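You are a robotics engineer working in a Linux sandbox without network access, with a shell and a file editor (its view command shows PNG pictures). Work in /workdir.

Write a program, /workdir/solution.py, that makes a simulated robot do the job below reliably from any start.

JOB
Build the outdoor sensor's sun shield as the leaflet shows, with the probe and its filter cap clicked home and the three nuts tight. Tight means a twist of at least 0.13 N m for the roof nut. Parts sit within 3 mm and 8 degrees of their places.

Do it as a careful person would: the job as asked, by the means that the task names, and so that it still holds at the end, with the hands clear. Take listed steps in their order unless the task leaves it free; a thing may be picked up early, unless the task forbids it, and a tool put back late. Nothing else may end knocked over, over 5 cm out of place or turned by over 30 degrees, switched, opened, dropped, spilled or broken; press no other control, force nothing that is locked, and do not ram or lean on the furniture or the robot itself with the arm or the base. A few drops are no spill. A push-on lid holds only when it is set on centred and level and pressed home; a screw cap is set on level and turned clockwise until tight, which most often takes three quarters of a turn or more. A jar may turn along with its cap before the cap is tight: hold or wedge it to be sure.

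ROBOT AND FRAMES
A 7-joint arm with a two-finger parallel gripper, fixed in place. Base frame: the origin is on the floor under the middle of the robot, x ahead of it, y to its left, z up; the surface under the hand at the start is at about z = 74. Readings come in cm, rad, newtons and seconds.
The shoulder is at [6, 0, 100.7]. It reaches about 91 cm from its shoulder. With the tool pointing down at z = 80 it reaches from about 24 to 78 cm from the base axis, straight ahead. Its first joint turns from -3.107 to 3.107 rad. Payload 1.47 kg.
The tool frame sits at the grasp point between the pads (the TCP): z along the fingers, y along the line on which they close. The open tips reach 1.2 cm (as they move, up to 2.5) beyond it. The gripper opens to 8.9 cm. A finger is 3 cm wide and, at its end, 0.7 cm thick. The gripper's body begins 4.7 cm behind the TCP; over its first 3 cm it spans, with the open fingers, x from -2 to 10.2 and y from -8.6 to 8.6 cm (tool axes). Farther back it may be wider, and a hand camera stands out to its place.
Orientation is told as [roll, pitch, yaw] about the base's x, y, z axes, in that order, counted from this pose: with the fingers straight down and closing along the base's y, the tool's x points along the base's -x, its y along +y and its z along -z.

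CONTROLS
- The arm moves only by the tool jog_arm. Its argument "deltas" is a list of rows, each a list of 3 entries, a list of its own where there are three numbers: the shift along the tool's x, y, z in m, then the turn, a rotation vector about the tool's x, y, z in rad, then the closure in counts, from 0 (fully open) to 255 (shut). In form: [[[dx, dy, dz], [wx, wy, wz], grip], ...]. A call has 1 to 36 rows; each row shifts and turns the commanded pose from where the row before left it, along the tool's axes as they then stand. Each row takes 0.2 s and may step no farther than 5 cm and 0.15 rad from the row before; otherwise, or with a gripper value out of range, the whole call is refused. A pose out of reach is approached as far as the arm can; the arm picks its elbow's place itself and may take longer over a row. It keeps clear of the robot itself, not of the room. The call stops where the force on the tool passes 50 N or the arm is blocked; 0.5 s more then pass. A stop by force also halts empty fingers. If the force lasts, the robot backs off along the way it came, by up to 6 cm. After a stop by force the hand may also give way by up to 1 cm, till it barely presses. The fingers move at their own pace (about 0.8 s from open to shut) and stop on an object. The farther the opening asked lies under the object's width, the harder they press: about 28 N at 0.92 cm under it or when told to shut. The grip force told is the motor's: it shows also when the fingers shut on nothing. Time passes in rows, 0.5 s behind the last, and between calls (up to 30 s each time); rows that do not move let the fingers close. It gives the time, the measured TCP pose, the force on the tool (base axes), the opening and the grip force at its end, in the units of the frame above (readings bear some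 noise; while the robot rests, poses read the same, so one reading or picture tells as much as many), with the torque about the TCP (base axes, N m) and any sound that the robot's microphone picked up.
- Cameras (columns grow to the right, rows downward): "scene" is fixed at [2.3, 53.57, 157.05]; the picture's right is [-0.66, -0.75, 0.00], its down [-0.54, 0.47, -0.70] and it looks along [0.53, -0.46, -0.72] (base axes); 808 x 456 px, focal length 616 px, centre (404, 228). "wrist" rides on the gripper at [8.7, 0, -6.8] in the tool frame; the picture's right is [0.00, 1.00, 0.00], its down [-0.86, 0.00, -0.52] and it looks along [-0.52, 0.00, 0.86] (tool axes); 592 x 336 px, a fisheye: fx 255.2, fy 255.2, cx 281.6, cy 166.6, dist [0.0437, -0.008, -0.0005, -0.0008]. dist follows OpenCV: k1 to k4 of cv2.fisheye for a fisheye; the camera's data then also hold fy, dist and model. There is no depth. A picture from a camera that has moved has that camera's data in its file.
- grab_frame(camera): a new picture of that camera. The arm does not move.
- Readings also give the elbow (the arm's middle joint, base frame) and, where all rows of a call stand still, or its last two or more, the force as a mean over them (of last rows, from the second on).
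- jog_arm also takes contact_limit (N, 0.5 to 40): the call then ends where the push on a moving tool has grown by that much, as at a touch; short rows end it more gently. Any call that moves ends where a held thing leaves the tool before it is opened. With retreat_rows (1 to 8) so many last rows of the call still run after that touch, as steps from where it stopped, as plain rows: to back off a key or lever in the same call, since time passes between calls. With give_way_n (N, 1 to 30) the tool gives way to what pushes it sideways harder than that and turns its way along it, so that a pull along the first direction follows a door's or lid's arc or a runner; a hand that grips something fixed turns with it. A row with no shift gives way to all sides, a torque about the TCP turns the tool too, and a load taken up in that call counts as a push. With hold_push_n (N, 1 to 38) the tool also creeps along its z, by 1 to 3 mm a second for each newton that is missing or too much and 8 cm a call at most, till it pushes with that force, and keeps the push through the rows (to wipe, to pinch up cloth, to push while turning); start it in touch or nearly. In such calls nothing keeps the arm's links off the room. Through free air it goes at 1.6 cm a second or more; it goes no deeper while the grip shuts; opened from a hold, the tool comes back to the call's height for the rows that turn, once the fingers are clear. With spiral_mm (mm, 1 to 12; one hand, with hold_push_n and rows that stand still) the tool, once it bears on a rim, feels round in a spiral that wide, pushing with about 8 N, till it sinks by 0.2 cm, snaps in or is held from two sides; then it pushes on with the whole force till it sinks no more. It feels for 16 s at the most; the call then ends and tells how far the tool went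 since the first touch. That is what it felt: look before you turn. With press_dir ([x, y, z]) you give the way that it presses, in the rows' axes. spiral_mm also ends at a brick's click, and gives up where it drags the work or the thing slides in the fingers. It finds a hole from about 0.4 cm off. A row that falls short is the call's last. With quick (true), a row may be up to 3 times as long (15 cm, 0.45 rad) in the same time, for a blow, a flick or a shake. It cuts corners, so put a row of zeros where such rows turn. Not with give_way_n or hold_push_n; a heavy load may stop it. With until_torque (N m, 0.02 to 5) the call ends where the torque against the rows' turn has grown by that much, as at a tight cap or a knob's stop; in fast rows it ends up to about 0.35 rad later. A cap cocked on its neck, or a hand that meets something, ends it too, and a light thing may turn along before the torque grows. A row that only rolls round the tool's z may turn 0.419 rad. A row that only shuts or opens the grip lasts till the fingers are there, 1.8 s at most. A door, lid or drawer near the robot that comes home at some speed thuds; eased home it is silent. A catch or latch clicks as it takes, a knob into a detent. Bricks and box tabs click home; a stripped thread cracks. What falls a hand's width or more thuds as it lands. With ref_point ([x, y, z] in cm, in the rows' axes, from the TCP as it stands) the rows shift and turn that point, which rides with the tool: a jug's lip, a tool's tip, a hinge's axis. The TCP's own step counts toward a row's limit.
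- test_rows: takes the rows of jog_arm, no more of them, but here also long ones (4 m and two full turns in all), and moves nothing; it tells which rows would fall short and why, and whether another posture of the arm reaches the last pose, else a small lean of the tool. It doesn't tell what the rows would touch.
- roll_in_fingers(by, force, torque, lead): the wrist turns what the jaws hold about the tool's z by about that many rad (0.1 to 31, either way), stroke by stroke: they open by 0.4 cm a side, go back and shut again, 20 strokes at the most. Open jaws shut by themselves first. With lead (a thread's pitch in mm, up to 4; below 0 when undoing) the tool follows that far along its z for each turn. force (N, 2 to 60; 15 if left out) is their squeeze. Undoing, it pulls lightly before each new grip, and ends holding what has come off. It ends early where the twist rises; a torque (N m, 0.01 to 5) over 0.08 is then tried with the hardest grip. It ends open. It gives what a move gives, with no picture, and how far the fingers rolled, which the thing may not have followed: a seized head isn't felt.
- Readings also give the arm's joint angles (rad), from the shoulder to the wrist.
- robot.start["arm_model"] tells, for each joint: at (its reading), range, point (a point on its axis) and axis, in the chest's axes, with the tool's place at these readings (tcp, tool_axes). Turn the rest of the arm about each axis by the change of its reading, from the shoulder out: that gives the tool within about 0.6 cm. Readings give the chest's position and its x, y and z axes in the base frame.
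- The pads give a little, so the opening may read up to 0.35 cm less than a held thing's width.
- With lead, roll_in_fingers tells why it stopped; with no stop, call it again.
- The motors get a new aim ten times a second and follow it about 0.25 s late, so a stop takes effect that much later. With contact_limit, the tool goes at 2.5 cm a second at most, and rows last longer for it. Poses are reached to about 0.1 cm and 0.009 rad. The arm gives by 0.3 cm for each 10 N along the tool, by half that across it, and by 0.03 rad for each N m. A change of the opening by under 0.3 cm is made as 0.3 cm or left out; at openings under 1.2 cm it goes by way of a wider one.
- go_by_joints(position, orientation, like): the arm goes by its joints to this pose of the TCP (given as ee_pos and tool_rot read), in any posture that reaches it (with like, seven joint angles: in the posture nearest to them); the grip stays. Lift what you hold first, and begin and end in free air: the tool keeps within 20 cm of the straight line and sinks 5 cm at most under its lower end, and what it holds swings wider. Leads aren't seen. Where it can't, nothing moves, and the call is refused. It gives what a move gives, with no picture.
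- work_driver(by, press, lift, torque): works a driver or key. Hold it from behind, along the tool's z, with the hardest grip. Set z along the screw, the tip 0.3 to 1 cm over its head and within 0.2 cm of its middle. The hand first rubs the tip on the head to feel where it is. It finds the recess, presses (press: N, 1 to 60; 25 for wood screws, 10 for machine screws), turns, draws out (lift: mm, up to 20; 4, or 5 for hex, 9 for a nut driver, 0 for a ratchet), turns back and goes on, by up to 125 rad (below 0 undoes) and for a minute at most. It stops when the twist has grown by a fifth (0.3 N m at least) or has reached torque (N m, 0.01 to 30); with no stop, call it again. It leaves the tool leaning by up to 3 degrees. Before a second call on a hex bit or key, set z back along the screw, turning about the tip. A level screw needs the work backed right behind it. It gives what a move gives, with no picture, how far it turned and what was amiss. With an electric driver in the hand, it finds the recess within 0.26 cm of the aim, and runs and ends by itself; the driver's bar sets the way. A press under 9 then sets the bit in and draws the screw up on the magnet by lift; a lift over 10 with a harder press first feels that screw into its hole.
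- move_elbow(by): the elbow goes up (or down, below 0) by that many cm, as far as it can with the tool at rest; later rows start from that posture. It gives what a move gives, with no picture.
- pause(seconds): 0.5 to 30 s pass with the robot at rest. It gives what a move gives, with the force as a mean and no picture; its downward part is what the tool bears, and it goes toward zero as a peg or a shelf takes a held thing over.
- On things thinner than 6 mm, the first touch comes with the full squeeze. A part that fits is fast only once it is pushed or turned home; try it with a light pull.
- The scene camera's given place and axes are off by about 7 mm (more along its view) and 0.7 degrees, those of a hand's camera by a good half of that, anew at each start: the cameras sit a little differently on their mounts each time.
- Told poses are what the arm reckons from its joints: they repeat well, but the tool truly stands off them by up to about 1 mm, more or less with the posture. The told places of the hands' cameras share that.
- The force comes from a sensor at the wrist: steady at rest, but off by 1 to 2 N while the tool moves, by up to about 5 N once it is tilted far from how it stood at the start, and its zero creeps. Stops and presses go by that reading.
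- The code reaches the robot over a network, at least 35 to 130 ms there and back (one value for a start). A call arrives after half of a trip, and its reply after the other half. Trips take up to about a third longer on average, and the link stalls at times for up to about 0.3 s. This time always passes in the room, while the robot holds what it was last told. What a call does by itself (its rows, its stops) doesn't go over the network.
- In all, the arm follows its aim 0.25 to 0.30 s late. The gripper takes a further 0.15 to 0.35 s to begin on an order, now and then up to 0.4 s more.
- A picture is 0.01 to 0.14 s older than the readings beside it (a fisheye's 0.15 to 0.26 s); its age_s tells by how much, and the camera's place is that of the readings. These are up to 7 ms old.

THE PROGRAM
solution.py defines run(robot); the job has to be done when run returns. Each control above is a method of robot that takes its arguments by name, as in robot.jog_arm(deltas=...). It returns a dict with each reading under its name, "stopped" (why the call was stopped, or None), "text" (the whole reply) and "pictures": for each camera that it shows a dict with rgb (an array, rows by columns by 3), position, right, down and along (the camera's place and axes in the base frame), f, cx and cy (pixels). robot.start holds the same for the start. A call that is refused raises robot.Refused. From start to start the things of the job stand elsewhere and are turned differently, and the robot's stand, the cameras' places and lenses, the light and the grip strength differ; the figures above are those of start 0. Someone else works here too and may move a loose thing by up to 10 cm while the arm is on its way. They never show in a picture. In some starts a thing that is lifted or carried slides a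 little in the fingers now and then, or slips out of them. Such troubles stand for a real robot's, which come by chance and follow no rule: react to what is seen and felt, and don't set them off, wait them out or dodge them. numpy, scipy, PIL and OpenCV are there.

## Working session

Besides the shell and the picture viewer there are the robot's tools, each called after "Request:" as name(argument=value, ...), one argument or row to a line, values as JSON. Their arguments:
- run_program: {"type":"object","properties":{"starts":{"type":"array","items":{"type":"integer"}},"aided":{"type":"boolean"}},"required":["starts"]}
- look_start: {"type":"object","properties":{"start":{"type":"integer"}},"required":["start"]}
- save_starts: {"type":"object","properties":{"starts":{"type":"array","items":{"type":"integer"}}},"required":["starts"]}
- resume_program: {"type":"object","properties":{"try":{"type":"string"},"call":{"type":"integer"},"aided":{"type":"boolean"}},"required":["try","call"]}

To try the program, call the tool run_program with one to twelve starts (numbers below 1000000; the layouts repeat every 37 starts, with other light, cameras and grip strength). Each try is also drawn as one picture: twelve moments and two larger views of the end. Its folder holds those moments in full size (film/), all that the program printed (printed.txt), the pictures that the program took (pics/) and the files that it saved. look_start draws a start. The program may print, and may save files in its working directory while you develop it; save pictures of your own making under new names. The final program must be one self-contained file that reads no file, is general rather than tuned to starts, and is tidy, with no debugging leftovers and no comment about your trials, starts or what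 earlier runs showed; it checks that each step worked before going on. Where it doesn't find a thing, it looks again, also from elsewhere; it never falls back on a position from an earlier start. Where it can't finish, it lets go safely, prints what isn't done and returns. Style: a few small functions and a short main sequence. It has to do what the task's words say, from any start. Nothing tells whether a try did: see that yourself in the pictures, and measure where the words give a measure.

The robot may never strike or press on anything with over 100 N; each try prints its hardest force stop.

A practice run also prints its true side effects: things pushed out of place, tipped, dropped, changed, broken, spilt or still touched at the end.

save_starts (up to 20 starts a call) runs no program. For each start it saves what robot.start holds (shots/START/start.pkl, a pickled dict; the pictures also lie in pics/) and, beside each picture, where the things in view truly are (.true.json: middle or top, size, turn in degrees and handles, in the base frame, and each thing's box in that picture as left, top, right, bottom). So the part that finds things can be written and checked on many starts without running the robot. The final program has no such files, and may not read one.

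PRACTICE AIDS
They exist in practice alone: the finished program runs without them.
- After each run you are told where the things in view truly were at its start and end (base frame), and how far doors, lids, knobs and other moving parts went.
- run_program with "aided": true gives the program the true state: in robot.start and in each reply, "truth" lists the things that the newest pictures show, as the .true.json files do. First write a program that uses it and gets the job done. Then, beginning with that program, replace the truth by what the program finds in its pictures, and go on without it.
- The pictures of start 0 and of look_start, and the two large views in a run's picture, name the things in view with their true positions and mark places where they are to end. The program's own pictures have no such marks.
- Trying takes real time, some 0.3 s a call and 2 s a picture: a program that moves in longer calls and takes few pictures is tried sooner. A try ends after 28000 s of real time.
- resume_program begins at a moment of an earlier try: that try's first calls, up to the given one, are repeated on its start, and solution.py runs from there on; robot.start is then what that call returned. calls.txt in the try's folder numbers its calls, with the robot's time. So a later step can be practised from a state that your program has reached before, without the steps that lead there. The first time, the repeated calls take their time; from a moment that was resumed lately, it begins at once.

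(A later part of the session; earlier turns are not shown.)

View /workdir/v/m.png

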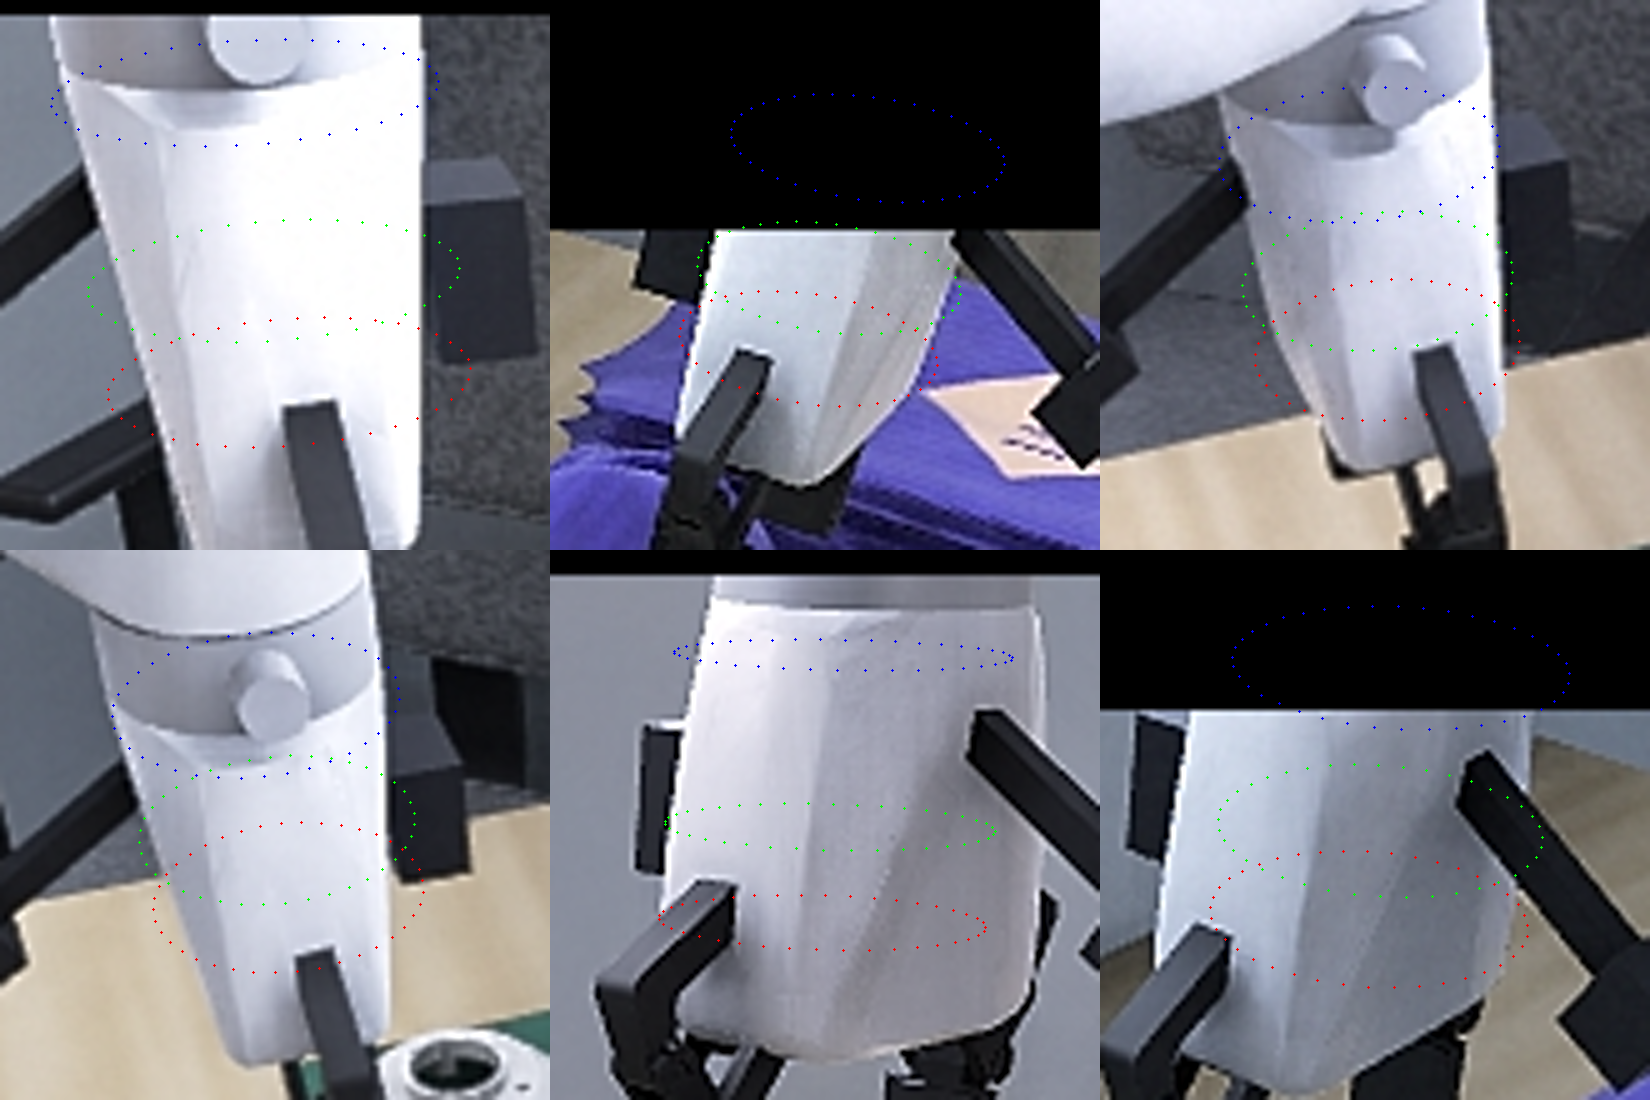

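```bash
cd /workdir && sed -n '/== step 15/,/X built/p' runs/029_start68/log.txt | grep -vE 'view_of|pic |stock|> disc' | sed 's/follow<//; s/ t[0-9]* [0-9]* / /; s/, /,/g' | cut -c1-150 | head -150 | grep -vE 'travel|<grip|^#[0-9]* jog grip' 
```

```text
== step 15 nut cpu 136
   > refit nut [ 60.17 -16.19  76.1 ] 0.29 0.95
   > grasp 1.35 0 False -60.0
   > refit nut [ 60.09 -16.11  76.1 ] 0.12 0.98
   > grasp 0.91 0 False -60.0
#621 jog pick<build [60.99,-17.65,79.3] F [0.8,-0.8,-0.1] w 3.56  
#622 jog creep<pick [60.92,-17.56,78.89] F [0.9,0.0,0.3] w 3.56  
#623 jog creep<pick [60.99,-17.59,78.62] F [1.1,-0.5,0.3] w 3.56  
#624 jog creep<pick [60.97,-17.73,78.46] F [0.7,-0.4,0.1] w 3.56  
#625 jog creep<pick [60.99,-17.61,78.34] F [0.9,-0.4,0.0] w 3.56  
#626 jog creep<pick [60.93,-17.6,78.45] F [0.9,-0.4,-0.3] w 3.61  
#629 jog pick [60.98,-17.59,82.5] F [1.1,-0.4,0.6] w 3.61  
   !! nut: the fingers did not close on it; looking again
   > refit nut [ 59.97 -16.11  76.08] 0.4 0.97
   > grasp 15.44 4 False -64.29
   > refit nut [ 59.97 -15.94  76.08] 0.27 0.98
   > grasp 15.05 4 False -63.68
#651 jog pick<build [60.72,-17.44,79.93] F [1.1,-0.8,0.1] w 3.61 stopped in row 6: the force on the tool changed by as much as was aske 
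#653 jog pick [60.59,-17.44,83.92] F [0.9,-0.6,-0.3] w 3.61  
   !! nut: the fingers met something; looking again
   > refit nut [ 59.93 -16.12  76.08] 0.43 0.95
   > grasp 17.46 4 False -65.15
   > refit nut [ 59.95 -16.    76.08] 0.23 0.97
   > grasp 17.04 4 False -64.6
#675 jog pick<build [60.63,-17.48,79.87] F [0.2,-1.5,0.2] w 3.61 stopped in row 6: the force on the tool changed by as much as was aske 
#677 jog pick [60.55,-17.45,83.92] F [0.1,-0.7,-0.6] w 3.61  
   !! nut: the fingers met something; looking again
   > refit nut [ 59.97 -15.97  76.09] 0.43 0.95
   > grasp 19.55 4 False -64.23
   > refit nut [ 59.99 -15.93  76.09] 0.21 0.98
   > grasp 19.08 4 False -63.95
#699 jog pick<build [60.67,-17.39,79.94] F [0.3,-1.1,0.4] w 3.61 stopped in row 6: the force on the tool changed by as much as was aske 
#701 jog pick [60.71,-17.31,83.93] F [0.1,-0.6,-0.3] w 3.61  
   !! nut: the fingers met something; looking again
   > refit nut [ 59.86 -16.27  76.09] 0.44 0.91
   > grasp 20.71 4 False 264.1
   > refit nut [ 59.93 -16.18  76.1 ] 0.25 0.86
   > grasp 21.47 4 False -65.15
   > refit nut [ 60.1  -16.08  76.1 ] 0.22 0.91
   > grasp 21.01 4 False -63.49
#729 jog pick<build [60.7,-17.5,79.8] F [0.3,-0.6,-0.1] w 3.61 stopped in row 6: the force on the tool changed by as much as was aske 
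#731 jog pick [60.66,-17.49,83.84] F [0.1,0.2,-0.2] w 3.61  
   !! nut: the fingers met something; looking again
   > refit nut [ 60.   -15.97  76.1 ] 0.22 0.97
   > grasp 23.55 4 False -63.54
   > refit nut [ 59.99 -15.93  76.1 ] 0.27 0.98
   > grasp 23.09 4 False -63.46
#753 jog pick<build [60.69,-17.41,79.91] F [0.1,-1.2,0.6] w 3.61 stopped in row 6: the force on the tool changed by as much as was aske 
#755 jog pick [60.64,-17.28,83.91] F [0.1,-0.2,-0.3] w 3.61  
   !! nut: the fingers met something; looking again
   > refit nut [ 59.93 -16.08  76.08] 0.46 0.94
   > grasp 25.59 4 False -64.38
   > refit nut [ 59.95 -15.98  76.08] 0.23 0.99
   > grasp 25.16 4 False -63.81
#777 jog pick<build [60.74,-17.67,79.75] F [-0.4,0.2,0.1] w 3.61 stopped in row 6: the force on the tool changed by as much as was aske 
#779 jog pick [60.74,-17.61,83.75] F [-0.1,-0.2,0.7] w 3.61  
   !! nut: the fingers met something; looking again
   > refit nut [ 59.97 -16.01  76.08] 0.42 0.98
   > grasp 27.6 4 False -64.36
   > refit nut [ 59.97 -15.94  76.08] 0.23 0.98
   > grasp 27.15 4 False -64.07
#801 jog pick<build [60.8,-17.56,79.78] F [-0.1,-0.7,0.4] w 3.61 stopped in row 6: the force on the tool changed by as much as was aske 
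#803 jog pick [60.75,-17.49,83.78] F [-0.6,0.0,-0.2] w 3.61  
   !! nut: the fingers met something; looking again
   > refit nut [ 59.83 -16.31  76.09] 0.48 0.92
   > grasp 16.9 4 False 251.6
   > refit nut [ 59.87 -16.21  76.09] 0.31 0.82
   > grasp 17.11 4 False 252.18
#825 jog pick<build [59.25,-18.26,78.92] F [-0.7,0.3,-0.4] w 3.61  
#826 jog creep<pick [59.11,-18.26,78.49] F [-0.5,-0.4,-0.4] w 3.61  
#827 jog creep<pick [59.23,-18.29,78.29] F [-0.7,-0.2,-0.1] w 3.61  
#828 jog creep<pick [59.23,-18.29,78.0] F [-0.8,-0.1,1.5] w 3.61  
#829 jog creep<pick [59.23,-18.3,78.01] F [-1.7,-1.1,2.6] w 3.61  
#830 jog creep<pick [59.15,-18.2,78.02] F [-1.3,-0.4,1.3] w 3.61  
#833 jog pick [59.15,-18.17,81.98] F [-0.7,0.1,-0.2] w 3.61  
   !! nut: the fingers did not close on it; looking again
   > refit nut [ 60.39 -15.72  76.09] 0.43 0.96
   > grasp 18.16 4 False -30.04
   > refit nut [ 60.36 -15.65  76.09] 0.25 0.98
   > grasp 17.82 4 False -29.92
#856 jog pick<build [62.51,-16.84,78.88] F [-0.2,-0.4,0.0] w 3.61  
#857 jog creep<pick [62.45,-16.89,78.47] F [-0.9,0.1,0.1] w 3.61  
#858 jog creep<pick [62.52,-16.83,78.29] F [-0.7,-0.3,0.3] w 3.61  
#859 jog creep<pick [62.42,-16.87,77.93] F [-0.4,-0.3,-0.3] w 3.61  
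#860 jog creep<pick [62.53,-16.9,78.08] F [-0.8,-0.5,-0.2] w 3.61  
#861 jog creep<pick [62.46,-16.87,77.99] F [-0.3,-0.4,0.0] w 3.61  
#863 jog pick [62.45,-16.88,79.44] F [-0.4,-0.6,-0.1] w 1.2  
#864 jog pick [62.51,-16.85,81.95] F [-0.8,-0.3,-0.6] w 1.2  
   > held False 0.29 [ 0.06 -0.01 -0.  ] 0.0 0.3 [ 0.01  0.01 -0.04] 0.0
   > put [ 53.08 -25.89  75.99] [ 0.87 -0.5   0.  ] -30.0 65.6
#869 jog put_down<build [51.46,-25.01,78.82] F [-0.1,-1.0,-0.2] w 1.2  
#870 jog put_down [51.45,-24.98,78.44] F [-0.3,-0.9,-0.7] w 1.2  
#872 jog put_down [51.42,-24.96,81.4] F [-0.5,-0.9,-0.5] w 2.39  
   > refit nut [ 53.12 -25.68  76.  ] 0.37 0.93
   > grasp 3.33 1 False -29.65
   > refit nut [ 53.02 -25.67  76.  ] 0.4 0.97
   > grasp 2.84 1 False -31.16
#882 jog pick<build [54.42,-26.49,78.97] F [-0.6,-0.4,-0.2] w 3.61  
#883 jog creep<pick [54.38,-26.52,78.57] F [-0.4,-0.4,-0.6] w 3.61  
#884 jog creep<pick [54.47,-26.42,78.44] F [-0.6,-0.3,-0.1] w 3.61  
#885 jog creep<pick [54.32,-26.52,77.99] F [-0.5,-0.3,-0.5] w 3.61  
#886 jog creep<pick [54.43,-26.56,78.12] F [-0.4,-0.3,-0.2] w 3.61  
#887 jog creep<pick [54.46,-26.45,78.02] F [-1.0,-0.3,0.0] w 3.61  
#889 jog pick [54.41,-26.54,79.5] F [-0.6,-0.4,-0.4] w 2.07  
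#890 jog pick [54.42,-26.53,81.95] F [-0.8,-0.7,-0.8] w 2.07  
```

```bash
cd /workdir; ls; wc -l src/*.py
```

```text
data
dev
old
pics
runs
shots
solution.py
src
start0
t2.py
tr.py
v
  195 src/a_geom.py
  126 src/b_vision.py
  313 src/c_find.py
  164 src/d_arm.py
  198 src/e_bench.py
  119 src/f_grasp.py
  426 src/g_job.py
 1541 total
```

```bash
cd /workdir
cp -r src old/src_ctx11; cat src/a_geom.py src/b_vision.py
```

```text
"""Builds the outdoor sensor's sun shield as its leaflet shows.

Lengths are in cm and angles in rad; a pose is a 4 x 4 matrix in the base frame. A part's own
frame sits at the middle of its lower end, with z toward the end that is up in the finished shield.
"""
import collections
import contextlib
import functools
import itertools

import cv2
import numpy as np
from scipy.ndimage import gaussian_filter1d
from scipy.spatial.transform import Rotation

inv, norm, DEG = np.linalg.inv, np.linalg.norm, np.pi / 180
TABLE, BOARD = 74.0, 75.0
THIRDS = np.arange(3) * 120 * DEG
ROD_CIRCLE, ROD_TOP = 3.2, 15.8


class Retry(Exception):
    """A part slipped, was moved or did not go on: it has to be looked for again."""


class GiveUp(Exception):
    """The job cannot go on."""


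# ---------------------------------------------------------------- poses and shapes

def pose(place=(0, 0, 0), turn=(0, 0, 0)):
    result = np.eye(4)
    result[:3, :3], result[:3, 3] = cv2.Rodrigues(np.array(turn, float))[0], place
    return result


def spin(angle):
    return pose(turn=(0, 0, angle))


def about(point, turn):
    return pose(point, turn) @ pose(-np.asarray(point))


def raised(frame, by):
    return pose((0, 0, by)) @ frame


def carry(frame, points):
    return np.asarray(points, float) @ frame[:3, :3].T + frame[:3, 3]


def turn_of(frame):
    return Rotation.from_matrix(frame[:3, :3]).as_rotvec()


def unit(vectors):
    return vectors / (norm(vectors, axis=-1, keepdims=True) + 1e-12)


def toward(angle):
    return np.stack([np.cos(angle), np.sin(angle), 0 * angle], -1)


def bearing(vector):
    return np.arctan2(vector[1], vector[0])


def wrap(angle, period=2 * np.pi):
    return (angle + period / 2) % period - period / 2


class Piece:
    """A solid of revolution, given by its outline of (radius, height) pairs from below."""

    def __init__(self, outline, bore=0.0, at=(0, 0, 0)):
        self.radii, self.heights = np.array(outline, float).T
        self.bore, self.at = bore, np.array(at, float)
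        self.middle = self.at + (0, 0, (self.heights[0] + self.heights[-1]) / 2)
        self.size = np.hypot(self.radii.max(), np.ptp(self.heights) / 2)

    def gap(self, points):
        """About how far the points lie outside the solid; below zero inside it."""
        x, y, z = np.moveaxis(points - self.at, -1, 0)
        radius = np.hypot(x, y)
        wall = np.maximum(radius - np.interp(z, self.heights, self.radii), self.bore - radius if self.bore else -9)
        return np.maximum(wall, np.maximum(self.heights[0] - z, z - self.heights[-1]))

    def edges(self, eye):
        """Points and tangents of the circles and of the sides as seen from the eye."""
        circles = list(zip(self.radii, self.heights))
        if self.bore:
            circles.append((self.bore, self.heights[-1 if eye[2] > self.middle[2] else 0]))
        points, tangents = [], []
        for radius, height in circles:
            angles = np.linspace(0, 2 * np.pi, 16 + int(12 * radius), endpoint=False)
            points.append(radius * toward(angles) + (0, 0, height))
            tangents.append(toward(angles + np.pi / 2))
        away = eye - self.at
        for k in np.flatnonzero((np.diff(self.radii) == 0) & (self.radii[1:] < norm(away[:2]))):
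            heights = np.arange(self.heights[k] + 0.15, self.heights[k + 1] - 0.1, 0.15)
            for side in (-1, 1):
                angle = bearing(away) + side * np.arccos(self.radii[k] / norm(away[:2]))
                points.append(self.radii[k] * toward(angle) + np.outer(heights, (0, 0, 1)))
                tangents.append(np.tile((0, 0, 1), (len(heights), 1)))
        return np.vstack(points) + self.at, np.vstack(tangents)

    def skin(self):
        heights = np.arange(self.heights[0], self.heights[-1], 0.6)
        circles = [*zip(self.radii, self.heights), *zip(np.interp(heights, self.heights, self.radii), heights)]
        return self.at + np.vstack([radius * toward(np.linspace(0, 2 * np.pi, 6 + int(7 * radius), endpoint=False))
                                    + (0, 0, height) for radius, height in circles])


def three(outline):
    return [Piece(outline, at=ROD_CIRCLE * toward(angle)) for angle in THIRDS]


LOUVRE = [(5.4, 0.24), (4.0, 1.6), (2.43, 1.6), (2.43, 2.4)]
SHAPES = {
    'foot': [Piece([(5.7, 0), (5.7, 1.2), (4.59, 1.2), (4.59, 1.78), (0.93, 1.78), (0.93, 3.0)]),
             *three([(0.235, 1.8), (0.235, ROD_TOP - 0.08), (0.165, ROD_TOP)])],
    'ring': [Piece(LOUVRE, 2.11), *three([(0.3, 1.6)])],
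    'shut louvre': [Piece(LOUVRE), *three([(0.3, 1.6)])],
    'roof': [Piece([(6.0, 0.2), (5.0, 1.2), (0.78, 1.2), (0.78, 2.32)]), *three([(0.3, 1.2)])],
    'probe': [Piece([(0.17, 0), (0.39, 0.28), (0.39, 1), (0.69, 1), (0.69, 5), (0.47, 5), (0.47, 5.97), (0.31, 6.2)])],
    'cap': [Piece([(0.8, 0), (0.8, 2.1), (0.7, 2.2)])],
    'sleeve': [Piece([(0.6, 0), (0.6, 1.8)], 0.37)],
    'nut': [Piece([(0.62, 0), (0.62, 1.1), (0.99, 1.1), (0.99, 2.19)], 0.27)],
    'holder': [Piece([(0.89, -0.2), (0.89, 1.0)])],
    'peg': [Piece([(0.25, 0), (0.25, 0.8)])],
}
SKINS = {kind: np.vstack([piece.skin() for piece in pieces]) for kind, pieces in SHAPES.items()}
DISCS = ('foot', 'ring', 'shut louvre', 'roof')


class Thing:
    """A part with its pose. Of a sleeve, and of a cap until its mouth is seen, either end may be the top."""

    def __init__(self, kind, frame):
        self.kind, self.pose, self.pieces = kind, frame, SHAPES[kind]
        self.either_way = kind == 'sleeve'

    @property
    def radius(self):
        return self.pieces[0].radii.max()

    @property
    def height(self):
        return self.pieces[0].heights[-1]

    @property
    def middle(self):
        return carry(self.pose, self.pieces[0].middle)

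    @property
    def axis(self):
        return self.pose[:3, 2]

    @property
    def lying(self):
        return abs(self.axis[2]) < 0.7

    def skin(self):
        return carry(self.pose, SKINS[self.kind])

    def point_along(self, direction):
        """Takes the end that points in this direction for the top."""
        self.either_way = self.kind == 'sleeve'
        if self.axis @ direction < 0:
            self.pose = self.pose @ pose((0, 0, self.height), (np.pi, 0, 0))


def move(things, motion):
    for thing in things:
        thing.pose = motion @ thing.pose


def tip_reach(opening):
    """How far the fingertips stand beyond the TCP."""
    return np.sqrt(30.25 - (opening / 2 - 0.9) ** 2) - 3.0


def hand_boxes(opening):
    """Lower and upper corners, in the tool frame, of boxes around the fingers, the body and the camera."""
    tip, inner = tip_reach(opening), opening / 2
    boxes = []
    for half, thickness, back, front in ((1.5, 0.75, tip - 1.6, tip), (1.5, 1.25, tip - 3.8, tip - 1.6),
                                         (1.9, 3.2, -4.7, tip - 3.8)):
        boxes += [[(-half, inner, back), (half, inner + thickness, front)],
                  [(-half, -inner - thickness, back), (half, -inner, front)]]
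    wide = max(5.2, inner + 4.15)
    return np.array(boxes + [[(-2.3, -wide, -7.7), (2.7, wide, -4.67)], [(-4.0, -5.0, -20), (4.7, 5.0, -7.7)],
                             [(2.2, -2.3, -9.3), (10.2, 2.3, -4.7)]])


# ---------------------------------------------------------------- pictures and fitting

def sample(image, pixels):
    flat = np.float32(pixels).reshape(-1, pixels.shape[-2], 2)
    values = cv2.remap(image, flat, None, cv2.INTER_LINEAR, borderMode=cv2.BORDER_REPLICATE)
    return values.reshape(pixels.shape[:-1] + image.shape[2:])


class View:
    """A picture with its camera. mount corrects the camera's told pose and is shared by all wrist views."""

    def __init__(self, picture, mount=None, tool=None, opening=0.0):
        self.rgb, self.tool, self.opening = np.float32(picture['rgb']), tool, opening
        self.mount = np.zeros(6) if mount is None else mount
        left, _, right = np.linalg.svd(np.column_stack([picture[name] for name in ('right', 'down', 'along')]))
        self.told = pose(picture['position'])
        self.told[:3, :3] = left @ right
        self.focal = np.array([picture['f'], picture.get('fy', picture['f'])])
        self.centre = np.array([picture['cx'], picture['cy']])
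        self.bend = np.r_[picture['dist'][::-1], 1] if picture.get('model') == 'fisheye' else None

    @property
    def pose(self):
        return self.told @ pose(self.mount[:3], self.mount[3:])

    @property
    def eye(self):
        return self.pose[:3, 3]

    def project(self, points):
        local = carry(inv(self.pose), points)
        angle = np.arctan2(norm(local[..., :2], axis=-1), local[..., 2])
        radius = np.tan(np.minimum(angle, 1.5)) if self.bend is None else angle * np.polyval(self.bend, angle ** 2)
        return unit(local[..., :2]) * radius[..., None] * self.focal + self.centre

    def sees(self, points, blockers=(), owner=None):
        """Which points lie in the picture, hidden neither by the fingers nor by the blockers."""
        pixels, eye = self.project(points), self.eye
        seen = np.all((pixels > 4) & (pixels < np.array(self.rgb.shape[1::-1]) - 5), -1)
        if self.tool is not None:
            seen &= norm(pixels - self.centre, axis=-1) < 275
            start = carry(inv(self.tool), eye)
            rays = carry(inv(self.tool), points) - start + 1e-9
            for low, high in hand_boxes(self.opening)[:-2]:
                pad = 0.0 if owner and norm(owner.middle - self.tool[:3, 3]) < 5 else 0.25
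                ends = np.stack([(low - (0.25, pad, 0.25) - start) / rays, (high + (0.25, pad, 0.25) - start) / rays])
                seen &= ends.min(0).max(-1) > np.minimum(ends.max(0).min(-1), 0.99)
        for thing in blockers:
            local = carry(inv(thing.pose), points[seen])
            rays = unit(carry(inv(thing.pose), eye) - local)
            free = np.ones(len(local), bool)
            for piece in thing.pieces:
                nearest = np.sum((piece.middle - local) * rays, -1)
                near = norm(local + nearest[:, None] * rays - piece.middle, axis=-1) < piece.size + 0.2
                if piece.heights[-1] > piece.heights[0] and near.any():
                    steps = np.maximum(nearest[near, None] + np.linspace(-1, 1, 48) * piece.size, 0.1)
                    gaps = piece.gap(local[near, None] + steps[..., None] * rays[near, None])
                    free[near] &= gaps.min(1) > (-0.02 if thing is owner else 0.15)
            seen[seen] = free
        return seen

    def outline(self, thing, blockers=None, pieces=None):
        """The thing's visible edge points, their pixels, the edges' normals in the picture and in space."""
        eye = carry(inv(thing.pose), self.eye)
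        points, tangents = map(np.vstack, zip(*[piece.edges(eye) for piece in pieces or thing.pieces]))
        points, tangents = carry(thing.pose, points), tangents @ thing.pose[:3, :3].T
        seen = self.sees(points, [] if blockers is None else {thing, *blockers}, thing)
        points, tangents = points[seen], tangents[seen]
        pixels = self.project(points)
        slopes = (self.project(points[:, None] + 0.01 * np.eye(3)) - pixels[:, None]) / 0.01
        normals = unit(np.einsum('ni,nij->nj', tangents, slopes))[:, ::-1] * (1, -1)
        return points, pixels, normals, np.einsum('nij,nj->ni', slopes, normals)

    def find_edges(self, pixels, normals, reach):
        """Offset along each normal of the best edge within reach (pixels), and how clear it is (0 to 1)."""
        if not len(pixels):
            return np.zeros(0), np.zeros(0)
        steps = np.arange(-reach - 2, reach + 2.1, 0.5)
        lines = pixels[:, None] + steps[:, None] * normals[:, None]
        along = (normals[:, ::-1] * (0.7, -0.7))[:, None]
        profiles = sum(sample(self.rgb, lines + side * along) for side in (-1, 0, 1)) / 3
        slope = norm(gaussian_filter1d(profiles, 1.0, axis=1, order=1, mode='nearest'), axis=-1)[:, 3:-3] * 2
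        before, peak, after = slope[:, :-2], slope[:, 1:-1], slope[:, 2:]
        offsets = steps[4:-4] + 0.25 * (before - after) / np.minimum(before - 2 * peak + after, -1e-3)
        clear = ((peak >= before) & (peak > after)) * peak ** 2 / (peak ** 2 + 15 ** 2)
        best = np.arange(len(pixels)), np.argmax(clear * np.exp(-0.3 * (steps[4:-4] / reach) ** 2), 1)
        return np.clip(offsets[best], -reach - 1, reach + 1), clear[best]


def agreement(views, thing, blockers=None, pieces=None):
    """The share of the thing's visible edges that the pictures show where they are expected."""
    found = [view.find_edges(*view.outline(thing, blockers, pieces)[1:3], 1.0)[1] for view in views]
    return np.concatenate(found).sum() / (sum(map(len, found)) + 5)


def fit(views, groups, blockers=(), reaches=(5, 4, 3, 2, 1.5, 1.5), mount_play=None):
    """Moves each group of things as one body until its edges lie on those in the pictures.

    groups holds (things, play): how far they may shift along and turn about the base's axes, as six
    spreads or a covariance. With mount_play the wrist camera's mount is corrected too.
    """
    plays = [play for _, play in groups] + [np.full(6, 1e-6) if mount_play is None else mount_play]
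    stiffness, total = np.zeros((6 * len(plays),) * 2), np.zeros(6 * len(plays))
    for k, play in enumerate(map(np.array, plays)):
        stiffness[6 * k:6 * k + 6, 6 * k:6 * k + 6] = inv(play if play.ndim == 2 else np.diag(play ** 2))
    for reach in reaches:
        rows, offsets, weights = [np.zeros((0, len(total)))], [np.zeros(0)], [np.zeros(0)]
        for view, (k, (things, _)) in itertools.product(views, enumerate(groups)):
            for thing in things:
                points, pixels, normals, pulls = view.outline(thing, [*things, *blockers])
                offset, clear = view.find_edges(pixels, normals, reach)
                row, axes = np.zeros((len(points), len(total))), view.pose[:3, :3]
                row[:, 6 * k:6 * k + 6] = np.hstack([pulls, np.cross(points - things[0].middle, pulls)])
                row[:, -6:] = -np.hstack([pulls @ axes, np.cross(points - view.eye, pulls) @ axes])
                rows.append(row), offsets.append(offset), weights.append(clear)
        rows, offsets, weights = np.vstack(rows), np.concatenate(offsets), np.concatenate(weights)
        step = np.zeros(len(total))
        for _ in range(5):
            weighted = rows.T * (weights / (1 + ((offsets - rows @ step) / (0.3 * reach)) ** 2))
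            step = np.linalg.solve(weighted @ rows + stiffness, weighted @ offsets - stiffness @ total)
        total += step
        for (things, _), change in zip(groups, step.reshape(-1, 6)):
            move(things, pose(change[:3]) @ about(things[0].middle, change[3:]))
        views[0].mount += step[-6:] * (mount_play is not None)
```

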